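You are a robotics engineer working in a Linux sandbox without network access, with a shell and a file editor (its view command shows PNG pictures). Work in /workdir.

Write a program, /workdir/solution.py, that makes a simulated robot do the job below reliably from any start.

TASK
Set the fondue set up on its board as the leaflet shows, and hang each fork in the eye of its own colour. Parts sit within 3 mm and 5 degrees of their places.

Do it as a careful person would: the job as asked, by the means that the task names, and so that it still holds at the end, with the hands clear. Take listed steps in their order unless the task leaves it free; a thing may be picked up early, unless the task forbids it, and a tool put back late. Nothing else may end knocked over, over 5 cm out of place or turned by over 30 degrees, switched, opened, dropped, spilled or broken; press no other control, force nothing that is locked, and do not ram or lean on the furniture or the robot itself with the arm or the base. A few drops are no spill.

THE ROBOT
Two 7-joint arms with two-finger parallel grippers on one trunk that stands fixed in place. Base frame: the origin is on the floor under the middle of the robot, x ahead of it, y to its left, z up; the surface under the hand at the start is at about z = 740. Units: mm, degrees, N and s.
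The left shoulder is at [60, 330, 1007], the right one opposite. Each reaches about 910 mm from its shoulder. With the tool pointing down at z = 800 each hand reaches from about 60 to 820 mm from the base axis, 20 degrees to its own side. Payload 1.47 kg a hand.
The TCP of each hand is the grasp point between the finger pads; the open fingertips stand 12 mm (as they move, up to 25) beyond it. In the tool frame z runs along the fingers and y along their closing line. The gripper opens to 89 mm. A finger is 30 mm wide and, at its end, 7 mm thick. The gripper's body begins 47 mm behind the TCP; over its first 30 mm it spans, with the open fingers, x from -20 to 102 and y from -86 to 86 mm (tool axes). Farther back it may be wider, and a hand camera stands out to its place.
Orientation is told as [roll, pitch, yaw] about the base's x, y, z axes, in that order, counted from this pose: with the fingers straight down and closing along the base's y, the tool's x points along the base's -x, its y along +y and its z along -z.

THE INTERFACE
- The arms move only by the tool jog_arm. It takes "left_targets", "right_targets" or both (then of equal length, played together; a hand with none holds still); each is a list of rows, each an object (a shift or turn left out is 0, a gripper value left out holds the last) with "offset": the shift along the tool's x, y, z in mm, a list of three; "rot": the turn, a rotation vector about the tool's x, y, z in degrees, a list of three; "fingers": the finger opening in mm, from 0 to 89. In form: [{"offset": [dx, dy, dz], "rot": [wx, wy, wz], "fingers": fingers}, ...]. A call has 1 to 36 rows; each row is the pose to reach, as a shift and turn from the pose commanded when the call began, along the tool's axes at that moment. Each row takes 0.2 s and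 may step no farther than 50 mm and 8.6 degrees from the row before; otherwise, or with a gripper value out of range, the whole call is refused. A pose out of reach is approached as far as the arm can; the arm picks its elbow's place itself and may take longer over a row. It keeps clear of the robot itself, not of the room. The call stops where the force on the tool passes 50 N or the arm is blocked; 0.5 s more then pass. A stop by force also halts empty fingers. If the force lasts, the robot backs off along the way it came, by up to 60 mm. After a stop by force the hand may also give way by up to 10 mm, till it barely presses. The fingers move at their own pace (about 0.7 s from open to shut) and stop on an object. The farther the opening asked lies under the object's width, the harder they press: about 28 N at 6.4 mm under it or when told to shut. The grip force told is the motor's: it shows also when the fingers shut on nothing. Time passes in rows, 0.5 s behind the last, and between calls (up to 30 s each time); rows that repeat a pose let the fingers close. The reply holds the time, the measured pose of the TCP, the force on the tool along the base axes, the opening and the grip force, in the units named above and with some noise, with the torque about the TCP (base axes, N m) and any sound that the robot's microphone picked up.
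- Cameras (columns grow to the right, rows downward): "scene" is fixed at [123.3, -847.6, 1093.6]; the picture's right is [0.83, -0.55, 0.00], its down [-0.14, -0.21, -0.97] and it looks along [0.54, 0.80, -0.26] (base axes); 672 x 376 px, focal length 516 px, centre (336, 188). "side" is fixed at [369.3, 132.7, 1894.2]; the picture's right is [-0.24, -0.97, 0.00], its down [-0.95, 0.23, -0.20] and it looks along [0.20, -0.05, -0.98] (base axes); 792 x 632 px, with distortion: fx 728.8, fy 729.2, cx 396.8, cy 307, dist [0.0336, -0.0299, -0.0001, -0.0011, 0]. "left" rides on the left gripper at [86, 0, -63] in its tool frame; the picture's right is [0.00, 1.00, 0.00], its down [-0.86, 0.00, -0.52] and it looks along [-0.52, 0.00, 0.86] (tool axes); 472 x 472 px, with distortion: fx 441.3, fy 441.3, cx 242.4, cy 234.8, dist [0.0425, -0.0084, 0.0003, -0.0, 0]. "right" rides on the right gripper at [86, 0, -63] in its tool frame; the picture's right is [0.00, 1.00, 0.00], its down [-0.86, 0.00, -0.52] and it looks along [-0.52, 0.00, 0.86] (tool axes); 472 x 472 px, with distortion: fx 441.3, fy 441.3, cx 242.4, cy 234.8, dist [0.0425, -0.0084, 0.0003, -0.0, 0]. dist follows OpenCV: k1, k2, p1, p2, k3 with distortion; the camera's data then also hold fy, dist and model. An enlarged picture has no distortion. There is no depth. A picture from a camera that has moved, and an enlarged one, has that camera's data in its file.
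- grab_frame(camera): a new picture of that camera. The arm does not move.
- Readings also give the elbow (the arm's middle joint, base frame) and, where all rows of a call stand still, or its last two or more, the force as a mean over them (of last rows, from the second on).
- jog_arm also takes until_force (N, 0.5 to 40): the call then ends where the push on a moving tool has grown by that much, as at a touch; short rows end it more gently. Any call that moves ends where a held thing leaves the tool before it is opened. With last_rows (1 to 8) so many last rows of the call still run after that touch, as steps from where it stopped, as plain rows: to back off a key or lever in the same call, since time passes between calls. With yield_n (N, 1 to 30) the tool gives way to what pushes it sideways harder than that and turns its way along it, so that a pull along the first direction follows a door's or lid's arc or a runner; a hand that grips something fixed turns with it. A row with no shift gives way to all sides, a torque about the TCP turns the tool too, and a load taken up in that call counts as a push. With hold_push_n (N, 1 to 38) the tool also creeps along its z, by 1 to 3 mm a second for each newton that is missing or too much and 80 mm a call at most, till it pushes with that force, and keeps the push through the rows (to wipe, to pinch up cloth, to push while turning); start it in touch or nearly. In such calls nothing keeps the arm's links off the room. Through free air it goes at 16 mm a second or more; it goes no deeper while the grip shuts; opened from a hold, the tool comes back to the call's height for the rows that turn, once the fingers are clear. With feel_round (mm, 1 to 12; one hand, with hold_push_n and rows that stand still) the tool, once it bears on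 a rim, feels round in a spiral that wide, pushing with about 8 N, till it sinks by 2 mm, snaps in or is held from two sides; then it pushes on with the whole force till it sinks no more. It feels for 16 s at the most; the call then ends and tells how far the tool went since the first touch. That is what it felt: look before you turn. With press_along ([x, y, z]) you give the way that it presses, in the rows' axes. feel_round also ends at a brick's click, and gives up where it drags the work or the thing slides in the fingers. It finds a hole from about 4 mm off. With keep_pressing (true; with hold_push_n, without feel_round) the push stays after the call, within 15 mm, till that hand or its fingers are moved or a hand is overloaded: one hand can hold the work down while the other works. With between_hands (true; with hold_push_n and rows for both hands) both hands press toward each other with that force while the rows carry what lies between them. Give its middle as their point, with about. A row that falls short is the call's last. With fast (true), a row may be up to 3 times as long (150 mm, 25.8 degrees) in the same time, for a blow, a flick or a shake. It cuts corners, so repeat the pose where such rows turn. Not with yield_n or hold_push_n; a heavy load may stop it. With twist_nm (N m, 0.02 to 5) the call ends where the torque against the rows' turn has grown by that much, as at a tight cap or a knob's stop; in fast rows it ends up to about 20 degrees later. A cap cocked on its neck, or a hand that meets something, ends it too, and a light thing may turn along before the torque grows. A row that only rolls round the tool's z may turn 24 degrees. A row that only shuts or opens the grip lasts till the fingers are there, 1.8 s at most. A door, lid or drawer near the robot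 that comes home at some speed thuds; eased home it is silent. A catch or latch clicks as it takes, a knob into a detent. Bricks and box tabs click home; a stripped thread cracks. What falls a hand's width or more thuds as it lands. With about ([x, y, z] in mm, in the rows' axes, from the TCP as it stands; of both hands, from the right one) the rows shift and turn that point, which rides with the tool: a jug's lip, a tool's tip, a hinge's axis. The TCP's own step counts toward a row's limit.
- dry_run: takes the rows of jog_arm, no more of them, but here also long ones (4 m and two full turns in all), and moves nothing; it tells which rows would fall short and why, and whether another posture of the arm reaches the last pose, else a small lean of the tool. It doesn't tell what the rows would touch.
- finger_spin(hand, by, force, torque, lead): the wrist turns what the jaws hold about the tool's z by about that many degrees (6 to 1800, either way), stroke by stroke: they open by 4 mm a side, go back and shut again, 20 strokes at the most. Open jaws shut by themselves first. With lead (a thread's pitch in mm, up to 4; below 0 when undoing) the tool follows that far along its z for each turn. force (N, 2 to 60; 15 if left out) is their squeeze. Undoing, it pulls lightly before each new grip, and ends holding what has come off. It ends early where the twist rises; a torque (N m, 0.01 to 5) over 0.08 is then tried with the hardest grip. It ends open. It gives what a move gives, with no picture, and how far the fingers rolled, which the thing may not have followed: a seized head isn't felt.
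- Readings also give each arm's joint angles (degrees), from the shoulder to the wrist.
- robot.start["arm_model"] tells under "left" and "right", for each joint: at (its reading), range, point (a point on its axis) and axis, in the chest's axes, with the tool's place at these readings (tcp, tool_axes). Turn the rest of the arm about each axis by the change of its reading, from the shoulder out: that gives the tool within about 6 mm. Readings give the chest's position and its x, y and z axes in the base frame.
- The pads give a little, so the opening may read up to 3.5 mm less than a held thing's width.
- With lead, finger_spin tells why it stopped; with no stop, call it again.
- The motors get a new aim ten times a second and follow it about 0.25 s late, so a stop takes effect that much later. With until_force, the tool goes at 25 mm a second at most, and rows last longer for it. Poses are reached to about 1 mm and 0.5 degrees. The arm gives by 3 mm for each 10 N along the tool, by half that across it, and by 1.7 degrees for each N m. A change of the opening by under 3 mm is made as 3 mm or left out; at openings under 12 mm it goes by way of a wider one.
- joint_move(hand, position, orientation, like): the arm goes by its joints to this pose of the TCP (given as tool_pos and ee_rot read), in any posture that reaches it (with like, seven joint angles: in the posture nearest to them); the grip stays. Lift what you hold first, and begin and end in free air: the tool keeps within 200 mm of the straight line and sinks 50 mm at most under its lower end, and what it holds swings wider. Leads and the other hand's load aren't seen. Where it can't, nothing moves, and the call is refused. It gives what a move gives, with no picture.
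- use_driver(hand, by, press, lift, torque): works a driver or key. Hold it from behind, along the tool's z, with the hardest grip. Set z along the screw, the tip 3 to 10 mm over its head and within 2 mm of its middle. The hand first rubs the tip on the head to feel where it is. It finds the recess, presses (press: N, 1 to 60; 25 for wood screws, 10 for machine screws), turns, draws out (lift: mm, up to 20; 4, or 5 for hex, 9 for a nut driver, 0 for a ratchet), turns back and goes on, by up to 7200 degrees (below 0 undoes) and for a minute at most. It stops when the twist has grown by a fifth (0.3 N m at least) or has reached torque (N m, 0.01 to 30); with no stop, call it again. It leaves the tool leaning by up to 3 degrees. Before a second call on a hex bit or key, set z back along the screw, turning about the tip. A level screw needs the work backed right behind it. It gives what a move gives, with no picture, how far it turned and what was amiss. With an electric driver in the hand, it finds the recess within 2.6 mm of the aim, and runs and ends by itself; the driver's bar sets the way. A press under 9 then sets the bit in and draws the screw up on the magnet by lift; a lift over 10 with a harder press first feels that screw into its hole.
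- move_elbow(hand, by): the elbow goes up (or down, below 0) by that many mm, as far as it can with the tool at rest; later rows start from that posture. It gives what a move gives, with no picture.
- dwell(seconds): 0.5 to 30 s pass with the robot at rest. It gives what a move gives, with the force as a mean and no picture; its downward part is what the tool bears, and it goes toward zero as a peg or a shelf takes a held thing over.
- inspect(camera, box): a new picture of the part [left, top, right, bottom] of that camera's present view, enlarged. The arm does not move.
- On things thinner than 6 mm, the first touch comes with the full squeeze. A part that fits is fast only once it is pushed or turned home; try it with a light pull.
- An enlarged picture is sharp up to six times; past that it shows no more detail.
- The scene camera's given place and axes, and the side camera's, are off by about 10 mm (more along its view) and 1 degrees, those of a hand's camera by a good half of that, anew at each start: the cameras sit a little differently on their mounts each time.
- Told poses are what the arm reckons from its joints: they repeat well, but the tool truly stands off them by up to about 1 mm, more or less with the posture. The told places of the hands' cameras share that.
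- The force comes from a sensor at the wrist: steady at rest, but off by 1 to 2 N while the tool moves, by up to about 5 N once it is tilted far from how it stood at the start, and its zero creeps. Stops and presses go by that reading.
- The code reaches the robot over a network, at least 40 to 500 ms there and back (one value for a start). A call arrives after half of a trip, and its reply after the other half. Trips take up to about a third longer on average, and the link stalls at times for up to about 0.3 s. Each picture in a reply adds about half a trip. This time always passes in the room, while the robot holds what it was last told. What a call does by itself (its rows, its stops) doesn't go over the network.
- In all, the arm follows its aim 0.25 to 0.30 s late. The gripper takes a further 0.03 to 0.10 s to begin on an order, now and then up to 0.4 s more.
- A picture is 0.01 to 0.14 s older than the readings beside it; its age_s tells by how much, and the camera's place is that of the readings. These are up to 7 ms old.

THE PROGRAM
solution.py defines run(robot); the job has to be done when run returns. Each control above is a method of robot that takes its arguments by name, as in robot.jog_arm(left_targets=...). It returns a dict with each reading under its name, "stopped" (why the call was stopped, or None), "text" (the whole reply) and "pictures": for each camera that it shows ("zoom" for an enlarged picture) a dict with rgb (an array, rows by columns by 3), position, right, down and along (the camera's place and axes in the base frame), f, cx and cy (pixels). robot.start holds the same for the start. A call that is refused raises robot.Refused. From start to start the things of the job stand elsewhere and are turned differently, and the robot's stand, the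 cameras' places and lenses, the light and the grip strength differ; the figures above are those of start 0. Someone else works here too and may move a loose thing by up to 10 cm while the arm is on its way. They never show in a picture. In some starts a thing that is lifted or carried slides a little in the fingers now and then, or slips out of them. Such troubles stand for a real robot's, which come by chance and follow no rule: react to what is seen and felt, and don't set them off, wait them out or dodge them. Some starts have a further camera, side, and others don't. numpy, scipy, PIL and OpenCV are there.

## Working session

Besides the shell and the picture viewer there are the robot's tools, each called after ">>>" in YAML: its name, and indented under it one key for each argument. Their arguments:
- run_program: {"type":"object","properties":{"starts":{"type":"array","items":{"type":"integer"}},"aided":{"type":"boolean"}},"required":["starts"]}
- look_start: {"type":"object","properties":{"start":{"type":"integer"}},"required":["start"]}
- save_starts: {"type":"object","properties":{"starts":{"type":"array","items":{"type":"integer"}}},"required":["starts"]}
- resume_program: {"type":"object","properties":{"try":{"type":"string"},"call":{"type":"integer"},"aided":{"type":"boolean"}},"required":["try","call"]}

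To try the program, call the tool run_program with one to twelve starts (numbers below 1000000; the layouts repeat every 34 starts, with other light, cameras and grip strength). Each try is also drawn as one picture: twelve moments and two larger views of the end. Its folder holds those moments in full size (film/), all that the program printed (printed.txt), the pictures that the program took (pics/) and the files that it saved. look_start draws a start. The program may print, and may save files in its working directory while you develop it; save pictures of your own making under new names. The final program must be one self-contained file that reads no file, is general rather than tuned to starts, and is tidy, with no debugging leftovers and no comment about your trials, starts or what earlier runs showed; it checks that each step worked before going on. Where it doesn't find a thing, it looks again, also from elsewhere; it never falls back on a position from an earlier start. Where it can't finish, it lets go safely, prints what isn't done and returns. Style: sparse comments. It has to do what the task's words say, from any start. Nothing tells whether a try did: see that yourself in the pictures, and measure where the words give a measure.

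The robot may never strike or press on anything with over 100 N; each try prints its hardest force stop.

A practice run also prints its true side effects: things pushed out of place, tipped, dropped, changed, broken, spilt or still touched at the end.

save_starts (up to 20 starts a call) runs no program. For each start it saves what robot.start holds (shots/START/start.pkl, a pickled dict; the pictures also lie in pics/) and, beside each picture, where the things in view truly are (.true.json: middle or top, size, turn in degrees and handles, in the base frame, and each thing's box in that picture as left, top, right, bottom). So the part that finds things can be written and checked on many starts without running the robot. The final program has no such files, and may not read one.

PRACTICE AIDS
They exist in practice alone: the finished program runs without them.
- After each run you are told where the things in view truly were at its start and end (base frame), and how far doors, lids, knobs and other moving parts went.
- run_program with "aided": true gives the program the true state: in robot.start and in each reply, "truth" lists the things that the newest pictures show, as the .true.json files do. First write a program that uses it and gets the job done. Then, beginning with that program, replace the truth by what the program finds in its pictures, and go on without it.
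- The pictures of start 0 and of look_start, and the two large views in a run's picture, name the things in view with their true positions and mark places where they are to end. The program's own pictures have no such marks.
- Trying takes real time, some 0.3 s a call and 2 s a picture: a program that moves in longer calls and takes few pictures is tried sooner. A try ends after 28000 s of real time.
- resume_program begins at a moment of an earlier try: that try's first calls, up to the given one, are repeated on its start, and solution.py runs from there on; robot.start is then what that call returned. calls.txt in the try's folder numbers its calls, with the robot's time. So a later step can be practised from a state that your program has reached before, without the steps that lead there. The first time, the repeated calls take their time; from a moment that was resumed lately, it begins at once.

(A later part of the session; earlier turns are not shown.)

```bash
cd /workdir && cat src/d_shapes.py src/e_things.py
```

```text
# ---------------------------------------------------------------- the set

def spot(angle, radius, x=0.0):
    return x + radius * np.cos(np.radians(angle)), radius * np.sin(np.radians(angle))


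def discs(z, *radii, count=8, at=(0, 0)):
    return np.vstack([circle(radius, z, count, *at) for radius in radii])


def upright(radius, low, high):
    return radius, (0, 0, low), (0, 0, high)


def polygon(corners):
    return list(zip(corners, np.roll(corners, 1, 0)))


FINGERTIPS = Shape(lines=[np.multiply(line, (1, side, 1)) for side in (1, -1) for line in (
    [(-10, 44.5, 9.9), (12.5, 44.5, 9.9)], [(12.6, 48, 12.4), (12.6, 52.5, 12.4)],
    [(-12.6, 44.5, 7.9), (-13.5, 44.5, -2.1)])])

# The board's frame lies on the table under the fork tree; x points away from the stove, y to the back.
STOVE_X = -162.0
BOARD_TOP = 20.0
SOCKETS = [spot(angle, 62, STOVE_X) for angle in (90, 210, 330)]
EYES = {colour: spot(60 * i, 36) for i, colour in enumerate(("red", "yellow", "green", "blue", "white", "purple"))}
EYE_TOP = 145.0
LUGS = [spot(angle, 62) for angle in (90, 210, 330)]
RACK = 21.0  # the height of the forks' axes as they are laid out

BOARD = Shape(
    rims=[(34.3, 25, STOVE_X, 0), (30, 26, STOVE_X, 0)]
    + [(radius, 38, *at) for at in SOCKETS for radius in (11, 7.3)]
    + [(radius, EYE_TOP, *at) for at in EYES.values() for radius in (11.1, 5.2)],
    lines=polygon([(55, 85, 19), (55, -85, 19), (-255, -85, 19), (-255, 85, 19)]),
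    tubes=[(0, 11, 20, 38, *at) for at in SOCKETS] + [(0, 11, 131, EYE_TOP, *at) for at in EYES.values()]
    + [(0, 26, 133, 143), (0, 6, 20, 133)],
    paint=[("dark", discs(EYE_TOP, 6, count=5))]
    + [(colour, discs(EYE_TOP, 8, count=5, at=at)) for colour, at in EYES.items()],
    reach=60)
BOARD_EDGES = replace(BOARD, paint=[])
BOWL = Shape(
    rims=[(29, 26), (26, 26), (29, 1)], tubes=[(25, 29, 0, 26), (0, 29, 0, 3)], walls=[upright(29, 1, 25)],
    paint=[("not table", discs(24, 6, 24)), ("wood", discs(24, 8, 20)), ("table", discs(8, 38, count=12))])
TIN = Shape(
    rims=[(23.5, 32), (20.4, 32), (23.5, 1)], tubes=[(0, 23.5, 0, 32)], walls=[upright(23.5, 1, 31)],
    paint=[("not table", discs(31, 6, 18)), ("blue", discs(28, 4, 12)), ("table", discs(10, 34, count=12))])
COVER = Shape(
    rims=[(28, 14), (13.7, 14), (29, 0.2)], tubes=[(13, 28.6, 0, 14)], walls=[upright(29, 1, 13)],
    paint=[("not table", discs(14, 17, 26)), ("wood", discs(14, 16.5, 26)), ("not wood", discs(7, 4)),
           ("table", discs(5, 37, count=12))])
SNUFFER = Shape(
    rims=[(18.2, 9), (18.9, 6), (6.1, 24), (7.9, 22), (12, 1.4)], walls=[upright(7.9, 10, 22), upright(12, 1.5, 5.5)],
    tubes=[(0, 18.7, 5.8, 8.8), (0, 7.8, 8, 22.3), (0, 11.9, 1.3, 6.5)],
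    paint=[("dark", discs(20, 2, 6)), ("not table", discs(8, 14)), ("table", discs(3, 27, count=12))])
LEG = Shape(
    rims=[(2.5, 80), (4, 78.3), (4, 70), (5.8, 70), (5.9, 1.2)], tubes=[(0, 5.8, 0, 70), (0, 3.9, 70, 78.3)],
    walls=[upright(5.9, 3, 69), upright(4, 71, 78)], paint=[("dark", np.vstack([discs(z, 4.7) for z in (15, 40, 66)]))])
LEG_LYING = replace(LEG, reach=60, paint=[
    ("dark", segment((0, 0, 30), (0, 0, 40), 3)), ("dark", segment((0, 0, 0), (0, 0, 68), 8)),
    ("not dark", np.vstack([segment((0, y, -10), (0, y, 80), 5) for y in (14, -14)] + [(0, 0, -9), (0, 0, 86)]))])
PIN = Shape(rims=[(2.5, 80)], walls=[upright(4, 71, 78)])
LEG_IN_BLOCK = Shape(
    rims=[(4, 78.3), (5.8, 70), (6.1, 20)], tubes=LEG.tubes, walls=[upright(5.9, 22, 69)],
    paint=[("dark", discs(45, 3)), ("dark", discs(27, 3)), ("not dark", discs(80, 1, count=4)),
           ("not dark", discs(45, 13, count=12)), ("pale", discs(21, 15, count=12))])
RING = Shape(
    rims=[(54, 8), (54, 0), (43.9, 8), (40.5, 4), (40.5, 0)]
    + [(radius, z, *at) for at in LUGS for radius in (11.5, 4.9) for z in (0, 8)],
    tubes=[(44, 53.8, 0, 8.4), (40.7, 53.8, -0.4, 4.2)] + [(5.1, 11.3, -0.4, 8.4, *at) for at in LUGS],
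    paint=[("dark", discs(8, 48, count=16)), ("dark", np.vstack([discs(8, 8, count=5, at=at) for at in LUGS])),
           ("not dark", discs(6, 30, 64, count=12))],
    reach=62, period=120)
SLAT = Shape(paint=[(colour, np.vstack([segment((-34, y, 0), (34, y, 0), 8) for y in (side, -side)]))
                    for colour, side in (("pale", 13), ("not pale", 23))])
POT = Shape(
    rims=[(66.1, 66), (62.3, 68.5), (60, 19)], tubes=[(0, 59.3, 21, 66), (0, 65, 62, 66)]
    + [(0, 9.4 + (x - 70) / 28, 49, 67, x, 0) for x in range(70, 120, 6)],
    lines=[((70, side * 9.5, 58), (124, side * 11.5, 58)) for side in (1, -1)],
    paint=[("not table", discs(66, 25, 56)), ("table", discs(40, 88, count=12)),
           ("red", np.vstack([segment((75, y, 62), (120, y, 62), 5) for y in (5, -5)]))],
    reach=100)
GUARD = Shape(
    rims=[(68.1, 11.2), (39.5, 26), (36, 26)], tubes=[(36.3, 39.3, 10, 26), (36.3, 67.8, 10, 12)],
    paint=[("not table", discs(12, 46, 62)), ("table", discs(2, 78, count=12)), ("not wood", discs(12, 54))])


def octagon(width, z):
    return circle(width / 2 / np.cos(np.pi / 8), z, 8)


# A fork's frame lies in the middle of its handle; z points to the handle's end, the tines stand apart along y.
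FORK_END = Shape(lines=polygon(octagon(11, 35)) + polygon(octagon(13, 34)))
FORK_BODY = Shape(
    lines=polygon(octagon(13, -34)) + list(zip(octagon(13, 34), octagon(13, -34)))
    + [((0, side * 3.3, -129), (0, side * 3, -150)) for side in (1, -1)],
    tubes=[(0, 6.6, -34, 34.3), (0, 7.4, 33.4, 35)], walls=[upright(1.8, -124, -35)])


def fork_shape(colour):
    return Shape(
        lines=FORK_END.lines + FORK_BODY.lines, tubes=FORK_BODY.tubes[:1], walls=FORK_BODY.walls,
        paint=[(colour, segment((0, 0, -7), (0, 0, 7), 3)), (colour, segment((0, 0, -34), (0, 0, 34), 6)),
               (f"not {colour}", np.vstack([segment((0, y, -36), (0, y, 36), 4) for y in (14, -14)]))],
        reach=70)


# The rack under one fork, as (ends, radius, height): its plate, the bar under the handle, the comb.
RACK_PARTS = [([(0, 0, 10), (0, 0, -90)], 22, 6), ([(0, 8, 1), (0, -8, 1)], 16, 14.5), ([(0, 16, -93), (0, -16, -93)], 6, 23)]
SHAFT = Shape(walls=[upright(1.8, -110, -37)])
LEAFLET_LEAN = np.tan(np.radians(30))
LEAFLET = Shape(paint=[
    ("table", segment((-14, -200, 0), (-14, 200, 0), 16)),
    ("paper", segment((5, -205, 7), (5, 205, 7), 16)),
    ("paper", np.vstack([segment((0, y, 0), (100 * LEAFLET_LEAN, y, 100), 5) for y in (204, -204)])),
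    ("table", np.vstack([segment((-10, y, 0), (30, y, 0), 4) for y in (235, -235)]))])


# ---------------------------------------------------------------- grips and things

LYING = turn("y", -90)


@dataclass(eq=False)
class Grip:
    cost: float
    pose: np.ndarray  # of the tool, in the thing's frame
    width: float  # between the pads
    opening: float  # that clears the thing

    def clears(self, pose):
        """Whether the fingers are above the table when the thing has this pose."""
        tips = [(x, 0, fingertip(self.width)) for x in (15, -15)]
        return apply(pose @ self.pose, tips)[:, 2].min() > TABLE + 0.6


def pinch(bearing, tilt, low, top, width):
    """The tool's pose across a part's z axis; the pads bear on it between the heights low and top."""
    angle = np.radians(tilt)
    back = np.clip(0.4 * (top - low) / np.tan(max(angle, 0.01)), 7, 15 * np.cos(angle))
    return turn("z", bearing) @ shift(-back, 0, low) @ pointing(0, tilt) @ shift(15, 0, -fingertip(width))


def round_grips(low, top, width, opening, tilts):
    return [Grip(0.35 * tilt, pinch(bearing, tilt, low, top, width), width, opening)
            for bearing in range(-180, 180, 15) for tilt in tilts]


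def ring_grips():
    depths = [(0, -9, 0), (4, -9, 12), (9, -9, 24), (8, 0.8, 0)]
    return [Grip(cost, turn("z", lug + angle) @ shift(46.2) @ pinch(bearing, tilt, low, 7, 15), 14.5, 27)
            for lug in (90, 210, 330) for angle in (45, 60, 75) for bearing in (90, -90) for cost, low, tilt in depths]


def pot_grips():
    rim = shift(63.5, 0, 68) @ turn("y", 10)
    return [Grip(0.45 * abs(tilt - 12) + 0.03 * abs(angle - 180) + 8 * (-100 < wrap(angle) * np.sign(bearing) < 0),
                 turn("z", angle) @ rim @ pinch(bearing, tilt, -24 - tilt / 5, 0, 6), 7.5, 26)
            for angle in range(45, 316, 15) for bearing in (90, -90) for tilt in (0, 15, 30)]


def end_grips(height, width, opening, depths, tilts):
    """Grips on a rod that lies with its x axis up; the camera looks along it, past its upper end."""
    return [Grip(abs(tilt - tilts[0]) + 2 * (depths[0] - depth),
                 shift(-depth, 0, height) @ pointing(180, tilt) @ shift(-15, 0, -fingertip(width)), width, opening)
            for tilt in tilts for depth in depths]


def cross_grips(heights, width, opening, depths):
    """Grips from above on a lying rod."""
    return [Grip(0.3 * tilt + 3 * i + 2 * (depths[0] - depth),
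                 shift(z=height) @ inverse(LYING) @ pinch(bearing, tilt, -depth, 6, width), width, opening)
            for i, height in enumerate(heights) for depth in depths for bearing in (0, 180) for tilt in (0, 15, 30, 45)]


def lengthwise_grips():
    """Grips on the two ends of a lying leg, for when it has rolled against something or out of easy reach."""
    rises = [(tilt, back, back * np.tan(np.radians(tilt))) for tilt in (0, 8, 14, 20, 28, 38, 50, 58)
             for back in range(0, 28, 3) if back < 30 * np.cos(np.radians(tilt)) - 1]
    return [Grip(6 + 0.1 * tilt + 0.6 * rise ** 2 + 0.3 * abs(back - 15) * (tilt < 10) + 8 * (back == 0),
                 shift(z=40) @ inverse(LYING) @ turn("z", side) @ shift(-back, 0, -5) @ pointing(0, tilt)
                 @ shift(15, 0, -fingertip(80)), 80, 89)
            for side in (90, -90) for tilt, back, rise in rises if rise < 6.2]


def waist_grips(height, width):
    """Grips on a round part that lies over; they close on its level diameter, about which it is then righted."""
    return [Grip(0.4 * abs(aside) + 1.5 * (8 - depth),
                 shift(z=height) @ pointing(bearing, tilt) @ shift(aside, 0, depth - fingertip(width)), width, width + 16)
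            for bearing in (0, 180) for tilt in range(-180, 180, 10) for depth in (8, 4) for aside in (0, 9, -9)]


def rests(shape, height=0.0, pose=np.eye(4)):
    """(pose at x = y = 0, looks) on the table and on the board."""
    return [(shift(z=TABLE + height) @ pose, shape), (shift(z=TABLE + BOARD_TOP + height) @ pose, shape.bare)]


def tipped_rests(shape, colour, radius, centre, heights):
    """The rests of a round part that lies over, from its centre's height at each lean. Its sides mirror the table."""
    found = []
    for lean, height in heights.items():
        pose = turn("y", -lean) @ shift(z=-centre)
        inner, outer = (apply(inverse(pose), discs(0, r, count=12)) for r in (0.5 * radius, 1.3 * radius + 8))
        paint = [("not table", inner), (colour, inner), ("table", outer)]
        found += rests(replace(shape, paint=paint, reach=radius * (lean < 180), contrast=0.62), height, pose)
    return found


@dataclass
class Rod:
    """What more there is to a long thing, which is stood up in the hand if it lies."""

    tail: Shape  # tells one end from the other
    end_grips: list


@dataclass(eq=False)
class Kind:
    shape: Shape
    radius: float
    extent: tuple  # along its z axis
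    centre: float  # the height on its axis about which it is sought
    engage: float  # how deep it goes into its place
    grips: list  # while it stands
    rests: list  # the ways in which it may lie; the first is how it is laid out
    lying_grips: list = ()  # families of grips in which it can be moved while it lies over
    weight: float = 0.5
    period: float = 0.0  # the turn that brings it into the same place again; 0 if any will do
    sure: float = 0.67  # edges that agree as well as this are its own
    rod: Rod = None

    @property
    def hangs(self):
        return self.extent[0] < 0

    @property
    def sweep(self):
        return 126 if self.shape is POT else self.radius

    def depth(self, pose):
        """How far it reaches below its origin."""
        return self.radius * np.sin(np.radians(lean_of(pose))) - min(np.multiply(self.extent, pose[2, 2]))

    def unrolled(self, pose):
        """The pose in the turn about its own axis that the grips reckon with, if that turn does not show."""
        if self.period or lean_of(pose) < 8:
            return pose
        return unrolled(pose) if lean_of(pose) < 172 else pose @ turn("z", yaw_of(pose))

    def middle(self, pose):
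        return apply(pose, [(30 * (self.shape is POT), 0, self.centre)])[0]

    def viewpoint(self, pose, tool):
        view = viewpoint(self.middle(pose), tool, 200 + self.sweep * 0.8)
        return at_height(view, max(view[2, 3], TABLE + 170, tool[2, 3] + 60))

    def axis(self, pose, count):
        return apply(pose, np.outer(np.linspace(*self.extent, count), (0, 0, 1)))

    def prisms(self, pose, lower=0.0):
        a, b = self.axis(pose, 2)
        top = max(a[2], b[2]) + self.radius * np.sin(np.radians(lean_of(pose))) - lower
        prisms = [rod(a, b, self.radius, top)]
        if self.shape is POT:
            prisms.append(rod(*apply(pose, [(75, 0, 58), (115, 0, 58)]), 12, top + lower))
        return prisms


@dataclass(eq=False)
class Thing:
    name: str
    kind: Kind
    place: np.ndarray  # in the board's frame
    pose: np.ndarray = None  # while it is loose and in sight
    looks: Shape = None  # as it lies there
    sits: np.ndarray = None  # in the board's frame, once it is in place
    holder: list = field(default_factory=list)
    misses: list = field(default_factory=list)  # (hand, grip) of the tries that did not get hold of it
    placings: int = 0


def fondue_set(board):
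    """The things in the leaflet's order; of like things, the far ones come first."""
    def far_first(at):
        return -apply(board, [(*at, 0)])[0, :2] @ (1, 0.5)

    def stove(z, yaw=0):
        return standing(STOVE_X, 0, z, yaw)

    def fork(shape):
        ends = end_grips(29.5, 12.5, 22, (10.8, 8, 5.3, 4), (60, 64, 56, 68, 52))
        grips = [replace(grip, pose=turn("z", yaw) @ grip.pose) for yaw in range(0, 360, 15) for grip in ends[::4]]
        return Kind(shape, 6.5, (-150, 35), 0, 115, grips, rests(shape, RACK, LYING)[:1] + rests(shape, 6.5, LYING),
                    [cross_grips((-15, -28, 5, 22), 12.5, 22, (8, 5.3, 4))], sure=0.6, rod=Rod(SHAFT, ends))

    bowl = Kind(BOWL, 29, (0, 26), 18, 6, round_grips(9, 25, 57.5, 74, (0, 12, 24, 36)),
                rests(BOWL) + tipped_rests(BOWL, "wood", 29, 18, {90: 29, 180: 8}), [waist_grips(13, 57.5)])
    tin = Kind(TIN, 23.5, (0, 32), 22, 23, round_grips(24.5, 31.5, 46.5, 62, (0, 10, 20, 30)),
               rests(TIN) + tipped_rests(TIN, "not wood", 23.5, 22, {90: 23.5, 180: 10}), [waist_grips(16, 46.5)])
    cover = Kind(COVER, 29, (0, 14), 10, 10, round_grips(2.5, 13, 57.5, 74, (0, 12, 24, 33)),
                 rests(COVER) + tipped_rests(COVER, "wood", 29, 10, {90: 29, 180: 4}), [waist_grips(5.5, 57.5)])
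    snuffer = Kind(SNUFFER, 19, (0, 24), 11, 6, round_grips(12, 23, 15.5, 32, (0, 12, 24, 36, 46)),
                   rests(SNUFFER) + tipped_rests(SNUFFER, "not wood", 19, 11, {129: 13.1, 180: 13}),
                   [waist_grips(7.5, 37.5)])
    leg = Kind(LEG, 6, (0, 80), 35, 18, round_grips(46, 70, 11.5, 28, (12, 24, 36, 48, 57)),
               rests(LEG_IN_BLOCK, 5)[:1] + rests(LEG_LYING, 6, LYING @ shift(z=-35)) + rests(LEG),
               [cross_grips((35, 20, 55), 11.5, 28, (4.8, 3.5)), lengthwise_grips()],
               sure=0.48, rod=Rod(PIN, end_grips(62, 11.5, 28, (4.8, 3.5), (52, 48, 56, 60, 44))))
    ring = Kind(RING, 74, (0, 8), 6, 10, ring_grips(), rests(RING, 12)[:1] + rests(RING), weight=1, period=120,
                sure=0.58)
    pot = Kind(POT, 66, (0, 69), 48, 10, pot_grips(), rests(POT), weight=4.5, period=360)
    guard = Kind(GUARD, 68, (0, 26), 18, 10, round_grips(13.5, 25, 78.5, 89, (0, 10, 20, 30)), rests(GUARD), weight=1)
    forks = {colour: fork(fork_shape(colour)) for colour in EYES}
    return [Thing("burner bowl", bowl, stove(20)), Thing("fuel tin", tin, stove(24)),
            Thing("burner cover", cover, stove(46)), Thing("snuffer", snuffer, stove(54)),
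            *[Thing(f"leg {i + 1}", leg, shift(*at, 20)) for i, at in enumerate(sorted(SOCKETS, key=far_first))],
            Thing("stove ring", ring, stove(90)), Thing("pot", pot, stove(90, -90)),
            Thing("splash guard", guard, stove(149)),
            *[Thing(f"{colour} fork", forks[colour], shift(*EYES[colour], EYE_TOP + 35))
              for colour in sorted(EYES, key=lambda colour: far_first(EYES[colour]))]]
```

```bash
cd /workdir && sed -n 1,340p src/f_job.py
```

```text
# ---------------------------------------------------------------- the job

# Where a camera stands to look over the table: x, y to the hand's own side, tilt of the tool.
STATIONS = [(480, 440, 33), (600, 430, 48), (600, 100, 48), (480, 100, 33)]
MORE_STATIONS = [(420, 270, 28), (450, 600, 36), (600, 560, 52), (630, 270, 52), (540, 0, 36)]
UNSEEN_ROOM = [prism(shift(650), TABLE + 170, half=(500, 900))]
LOOK_BACK = 70.0
BOARD_DISTANCE = 310.0


@dataclass
class Finding:
    seen: Sighting
    looks: Shape
    board: np.ndarray
    views: list


class Room:
    """What is known of the table, and the looking that keeps it true."""

    def __init__(self, robot):
        readings = dict(robot.start)
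        self.hands = left, right = Hand(robot, readings, "left"), Hand(robot, readings, "right")
        left.other, right.other = right, left
        self.parked, self.things = set(), []
        self.board = self.leaflet = None
        self.brink = 0.0  # x of the table's front edge
        self.surveyed = self.board_in_doubt = False

    def pose_of(self, thing):
        return thing.pose if thing.sits is None else self.board @ thing.sits

    def fixtures(self):
        board, behind = self.board, self.leaflet @ shift(250)
        return [prism(board @ shift(-100), TABLE + BOARD_TOP, half=(155, 85)), prism(board, TABLE + EYE_TOP, 47),
                prism(behind, TABLE + 265, half=(250, 210), lean=LEAFLET_LEAN),
                *[prism(board @ shift(*at), TABLE + 38, 11) for at in SOCKETS]]

    def obstacles(self, but=None):
        if self.leaflet is None:
            return UNSEEN_ROOM
        obstacles = self.fixtures() + ([] if self.surveyed else [prism(shift(650), TABLE + 90, half=(500, 900))])
        for thing in self.things:
            obstacles += thing.holder
            if thing is not but and self.pose_of(thing) is not None:
                bears = thing.sits is not None and thing.kind.radius > 10
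                obstacles += thing.kind.prisms(self.pose_of(thing), 10 if bears else 0)
        return obstacles

    def placed(self, board):
        return [(thing.kind.shape, board @ thing.sits) for thing in self.things if thing.sits is not None]

    def scene(self):
        """The edges of the board and of all that is in place on it."""
        scene = BOARD_EDGES
        for shape, pose in self.placed(np.eye(4)):
            scene = scene.joined(shape, pose)
        return scene

    def go(self, plan, load=np.zeros((0, 4))):
        if plan is None:
            raise OutOfReach("no arm gets there")
        self.park(plan.hand.other)
        self.parked.discard(plan.hand)
        plan.hand.travel(plan.posture, self.obstacles(), load, self.brink)

    def park(self, hand):
        if hand not in self.parked:
            pose = shift(330, hand.side * 560, 1080) @ pointing(hand.side * 20, 10)
            plan = choose([(0, hand, None, [pose, pose])], [1], 89, self.obstacles())
            if plan is None:
                raise Setback(f"the {hand.name} hand has no place to wait")
            hand.travel(plan.posture, self.obstacles())
            self.parked.add(hand)

    def view_from(self, options):
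        """A picture from the best of the options (cost, hand, pose)."""
        plan = choose([(cost, hand, pose, [pose, pose]) for cost, hand, pose in options], [1], 89, self.obstacles())
        self.go(plan)
        if plan.hand.opening < 80:
            plan.hand.fingers(89)
        plan.hand.move(plan.choice)
        return plan.hand.look()

    def view_of(self, target, distance, hands=None, bearing=0, tilt=33):
        return self.view_from([
            (0.12 * abs(swing - bearing) + 0.35 * abs(lean - tilt) + 30 * (1 - near) + 4 * (hand in self.parked), hand,
             viewpoint(target, pointing(hand.bearing(frame(target)) + swing, lean), near * distance))
            for hand in hands or self.hands for swing in range(-75, 76, 15)
            for lean in (10, 22, 33, 45, 58) for near in (1, 0.85)])

    def station_views(self, stations):
        for hand in sorted(self.hands, key=lambda hand: hand in self.parked):
            for x, y, tilt in stations:
                poses = [shift(x - back, hand.side * y, 1180) @ pointing(0, tilt) @ frame(-CAMERA[:3, 3])
                         for back in (0, 30, 60)]
                with suppress(OutOfReach):
                    yield self.view_from([(8 * i, hand, pose) for i, pose in enumerate(poses)])

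    def views_round(self, hints):
        for distance, hint in itertools.product((300, 420), hints):
            with suppress(OutOfReach):
                yield self.view_of((*hint[:2, 3], TABLE + 20), distance)

    def survey(self):
        views = list(self.station_views(STATIONS))
        for hand in self.hands:
            hand.balance = np.median([white_balance(view) for view in views if view.hand is hand], 0)
        self.find_board(views)
        self.find_leaflet(views)
        for hand in sorted(self.hands, key=lambda hand: hand in self.parked):
            self.calibrate(hand)
            hand.mount = hand.mount @ squint([view for view in views if view.hand is hand], BOARD_DISTANCE)
        self.find_leaflet(views)
        self.brink = table_edge(views)
        self.things = fondue_set(self.board)
        self.identify(views)
        if any(thing.pose is None for thing in self.things):
            self.identify(views + list(self.station_views(MORE_STATIONS)))
        self.surveyed = True

    def find_board(self, views):
        """Searches the views, and then from elsewhere."""
        further = ([view] for view in self.station_views(MORE_STATIONS[::-1] + STATIONS))
        for batch in itertools.chain([views], further):
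            sightings = [seen for view in batch for seen in search(view, BOARD, shift(z=TABLE), 2)]
            best = max(sightings, key=lambda seen: seen.quality, default=None)
            if best and best.quality > 0.55:
                self.board = best.pose
                return
        raise Setback("the board is not to be seen")

    def board_view(self, hands=None, bearing=0, tilt=33):
        return self.view_of(apply(self.board, [(-85, 0, 80)])[0], BOARD_DISTANCE, hands, bearing, tilt)

    def refind_board(self):
        self.find_board([self.board_view()])
        views = [self.board_view(bearing=bearing) for bearing in (-45, 45)]
        board = self.follow_board(views[-1], 12).pose
        self.board = refine(views, BOARD, board, level(BOARD, 3, 1), board @ shift(-100), self.placed(board))
        self.board_in_doubt = False

    def find_leaflet(self, views):
        pose = shift(self.board[0, 3] + 180, self.board[1, 3], TABLE)
        for span, step in (((160, 330, 24), (10, 15, 4)), ((12, 20, 4), (2, 4, 1))):
            grid = itertools.product(*[np.arange(-s, s + 1, d) for s, d in zip(span, step)])
            sixes = np.array([(x, y, 0, 0, 0, yaw) for x, y, yaw in grid], float)
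            pose, _ = best_painted(views, LEAFLET, swings(pose, pose, sixes))
        self.leaflet = pose

    def calibrate(self, hand):
        """Finds how the camera sits on this hand, from several views of the board."""
        for _ in range(4):
            views, poses = [], []
            for bearing, tilt in ((0, 33), (60, 33), (0, 58), (-60, 33), (0, 10)):
                view = self.board_view([hand], bearing, tilt)
                seen = track(view, BOARD, self.board, level(BOARD, 22, 4, 12), (10, 10, 10, 1, 1, 3))
                if seen.edges < 0.5:
                    self.find_board([view])
                    break
                views.append(view)
                poses.append(seen.pose)
            else:
                board, correction, misfit = calibrate(views, BOARD, poses, self.board)
                if misfit < 1.3:
                    self.board, hand.mount = board, hand.mount @ correction
                    return
        raise Setback(f"the {hand.name} camera's views of the board disagree")

    def follow_board(self, view, span, others=()):
        seen = track(view, self.scene(), self.board, level(BOARD, span, span / 4), level(BOARD, span / 2, span / 8),
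                     view.middle, others, 120)
        if seen.edges < 0.36:
            self.board_in_doubt = True
            raise Setback("the board has been moved")
        return seen

    def measure_board(self, view, others):
        """Where a picture shows the board. In the end only its own edges count, as the parts on it have play."""
        board = self.follow_board(view, 6, others).pose
        if offset(board @ inverse(self.board) @ view.middle, view.middle) > 3.5:
            self.board, self.board_in_doubt = board, True
        return refine([view], BOARD, board, level(BOARD, 1, 0.4), view.middle, others + self.placed(board))

    def weighed(self, board, kind):
        """Between what was known of the board and what is seen now; a wide part hides much of it."""
        return between(self.board, board, [0.4 if kind.radius > 60 else 0.8])[0]

    def taken(self):
        return self.fixtures() + [prism for thing in self.things if self.pose_of(thing) is not None
                                  for prism in thing.kind.prisms(self.pose_of(thing))]

    def oriented(self, views, kind, pose, margin=0.0):
        """The pose; or, of a lying rod, the pose end for end if the pictures show it so."""
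        if not (kind.rod and lies(pose)):
            return pose
        pivot, ways = shift(z=kind.centre), []
        for swing in (0, 180):
            poses = np.array([pose @ pivot @ turn("x", swing + angle) @ inverse(pivot) for angle in range(-3, 4)])
            scores = sum(view.edge_score(poses, *view.facing(kind.rod.tail, poses[3], 2), 1.5) for view in views)
            overhangs = kind.axis(poses[3], 2)[:, 0].min() < self.brink - 30
            ways.append((scores.max() - 0.5 * overhangs, poses[scores.argmax()]))
        return ways[1][1] if ways[1][0] > ways[0][0] + margin else pose

    def identify(self, views):
        """Gives each thing that is not yet in sight the best free sighting of its kind, as it is laid out."""
        missing, found = [thing for thing in self.things if thing.pose is None], []
        for kind, view in itertools.product(dict.fromkeys(thing.kind for thing in missing), views):
            rest, looks = kind.rests[0]
            for seen in search(view, looks, rest, 5 if kind.shape is LEG else 2, self.taken()):
                pose = self.oriented(views, kind, seen.pose)
                found.append((agreement(views, looks, pose).quality, kind, pose, looks))
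        for score, kind, pose, looks in sorted(found, key=lambda entry: -entry[0]):
            thing = next((thing for thing in missing if thing.kind is kind and thing.pose is None), None)
            if thing and score > 0.6 and room_gaps(pose[None, :3, 3] + (0, 0, 5), 0, self.taken())[0] > 3:
                self.note(thing, pose, looks, views)

    def note(self, thing, pose, looks, views):
        """Records where a loose thing is, and what it rests on."""
        thing.pose, thing.looks = pose, looks
        if looks is LEG_IN_BLOCK:
            thing.holder = [prism(pose, TABLE + 25, 28)]
        elif thing.kind.hangs and not self.surveyed:
            thing.holder = [rod(*apply(pose, ends), radius, TABLE + top) for ends, radius, top in RACK_PARTS]
        elif looks is RING and pose[2, 3] > TABLE + 6:
            slat, score = best_painted(views, SLAT, np.array([pose @ turn("z", yaw) for yaw in range(0, 180, 3)]))
            if score > 0.62:
                thing.holder = [prism(slat, TABLE + 12, half=(58, 19))]

    def rests(self, thing):
        return thing.kind.rests + [(shift(z=TABLE + thing.place[2, 3]), thing.kind.shape.bare)]

    def find(self, thing, hints):
        """Looks for a thing until there is no doubt; if doubt remains, the likeliest finding is taken."""
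        best = None
        for finding in filter(None, self.findings(thing, hints)):
            if best is None or finding.seen.edges > best.seen.edges:
                best = finding
            if best.seen.edges > thing.kind.sure:
                break
        if best is None:
            raise Setback("it is not to be seen")
        if not self.settle(thing, best.seen.pose, best.board):
            self.note(thing, best.seen.pose, best.looks, best.views)

    def findings(self, thing, hints):
        """Examines the thing's place, what may be it round the hints, and then what may be it all over the table."""
        kind, place, tried = thing.kind, self.board @ thing.place, []
        if any(offset(hint, place) < 110 for hint in hints):
            yield self.examine(thing, [(turned_like(place, hints[-1], kind.period), kind.shape.bare)])
        for view in itertools.chain(self.views_round(hints), self.station_views(STATIONS + MORE_STATIONS)):
            sightings = [(seen.quality + 0.1 * self.borne(thing, seen.pose), seen.pose, looks)
                         for rest, looks in self.rests(thing) for seen in search(view, looks, rest, 2, self.taken())
                         if seen.edges > 0.37 and self.possible(thing, seen.pose)]
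            guesses = [guess for merit, *guess in sorted(sightings, key=lambda entry: -entry[0]) if merit > 0.64]
            for middle in [kind.middle(pose) for pose, _ in guesses[:4]]:
                if all(length(middle - other) > 30 for other in tried):
                    tried.append(middle)
                    here = [guess for guess in guesses if length(kind.middle(guess[0]) - middle) <= 30]
                    with suppress(OutOfReach):
                        yield self.examine(thing, here, [view])

    def examine(self, thing, guesses, earlier=()):
        """Looks from two sides at guesses (pose, looks) for one spot; gives a finding if the thing may be there."""
        pose, looks = guesses[0]
        kind, board = thing.kind, self.board
        target, distance = kind.middle(pose), 230 + 0.5 * kind.sweep
        first = self.view_of(target, distance, None, -45, 58)
        views = [*earlier, first, self.view_of(target, distance, [first.hand], 45, 58)]
        if offset(pose, board @ thing.place) < 40:
            board = self.measure_board(views[-1], [(looks, pose)])
            others = [(looks, pose)] + self.placed(board)
            board = at_height(refine(views[-2:], BOARD, board, (3, 3, 3, 0, 0, 0.5), frame(target), others), TABLE)
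        others, bare = [(self.scene(), board)], kind.shape.bare
        free = locate(views, looks, pose, kind.centre, 35 if earlier else 6, others)
        roughs = [free] + [guess[0] for guess in guesses]
        fits = [(1, *fit) for rough in roughs for fit in self.at_rest(views, thing, rough, others)]
        if self.borne(thing, free) and not any(alike(fit[1], free, kind.centre, 6, 2.5) for fit in fits):
            fits.append((0.8 if kind.rod else 0.9, free, replace(looks.bare, contrast=1)))
        fits = [(weight * sum(view.evidence(bare, fit, others) for view in views),
                 agreement(views, own if own.contrast < 1 else own.bare, fit, others), own)
                for weight, fit, own in fits if self.possible(thing, fit)]
        fits = [fit for fit in fits if fit[1].edges > 0.8 * kind.sure and fit[1].quality > 0.6]
        if not fits:
            return None
        _, seen, looks = max(fits, key=lambda fit: fit[0])
        return Finding(replace(seen, pose=self.oriented(views, kind, kind.unrolled(seen.pose))), looks, board, views)

    def at_rest(self, views, thing, rough, others):
        """(pose, looks) for each usual way of lying that is near the rough pose."""
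        kind, place = thing.kind, self.board @ thing.place
        for rest, looks in self.rests(thing):
            pose = standing(*(rough @ shift(z=kind.centre))[:2, 3], 0, yaw_of(kind.unrolled(rough))) @ rest
            sunk = offset(pose, place) < 10 and 1 < place[2, 3] - pose[2, 3] < 10
            if alike(pose, rough, kind.centre, 6, 12) and not sunk:
                pose = track(views[-1], looks, pose, level(looks, 4, 2), level(looks, 2, 2), others=others).pose
                yield refine(views, looks, pose, level(looks, 2, 2), frame(kind.middle(pose)), others), looks

    def borne(self, thing, pose):
        """Whether the thing could rest so: not in the table, and not in the air."""
        kind = thing.kind
        axis, girth = kind.axis(pose, 12), (2 if kind.hangs else kind.radius) * np.sin(np.radians(lean_of(pose)))
        heights = axis[:, 2] - girth - TABLE
        propped = room_gaps(axis, kind.radius, self.obstacles(but=thing)).min() < 8
        return heights.min() > -4 - girth / 2 and (propped or (heights.max() < 12 if kind.rod else heights.min() < 5))

    def possible(self, thing, pose):
        """Whether the pose is over the table, and not that of another thing, a fixture or a picture on the leaflet."""
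        kind, (board, tree, *others) = thing.kind, self.fixtures()
        middle, axis = kind.middle(pose), kind.axis(pose, 12)
        loose = [other for other in self.things if other is not thing and other.sits is None and other.pose is not None]
        others += [prism for other in loose for prism in other.kind.prisms(other.pose)]
        if (middle[0] < self.brink - 25 or room_gaps(axis + (0, 0, 5), 0, [board]).min() <= 0
                or room_gaps(middle[None], min(9, kind.radius - 6), others)[0] <= 0
                or (not kind.rod and room_gaps(middle[None] * (1, 1, 0), 5, [tree])[0] <= 0)):
            return False
        return not any(other.kind is kind and length(kind.middle(self.board @ other.sits) - middle) < 10
                       for other in self.things if other.sits is not None)

    def confirm(self, view, thing, span):
        """Measures a loose thing anew."""
        looks, others = thing.looks, [(self.scene(), self.board)]
        seen = track(view, looks, thing.pose, level(looks, span, span / 2), level(looks, 3, 2), others=others)
        if seen.edges < 0.4 or seen.paint < 0.5 or self.oriented([view], thing.kind, seen.pose, 0.15) is not seen.pose:
            raise Setback("it is not as it was")
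        self.note(thing, seen.pose, looks, [view])

    def verify(self, view, thing, pose):
        """Whether one picture leaves no doubt that the thing sits in its place, near this pose."""
        looks = thing.kind.shape.bare
        board = self.weighed(self.measure_board(view, [(looks, pose)]), thing.kind)
        others = [(self.scene(), board)]
        seen = track(view, looks, pose, level(looks, 3, 4), level(looks, 2, 2), others=others)
        free = track(view, looks, seen.pose, (8, 8, 6, 0, 0, 0), (4, 4, 4, 5, 5, 3), others=others)
        return seen.edges > max(0.5, free.edges - 0.06) and seen.paint > 0.45 and self.settle(thing, seen.pose, board)

    def settle(self, thing, pose, board):
```

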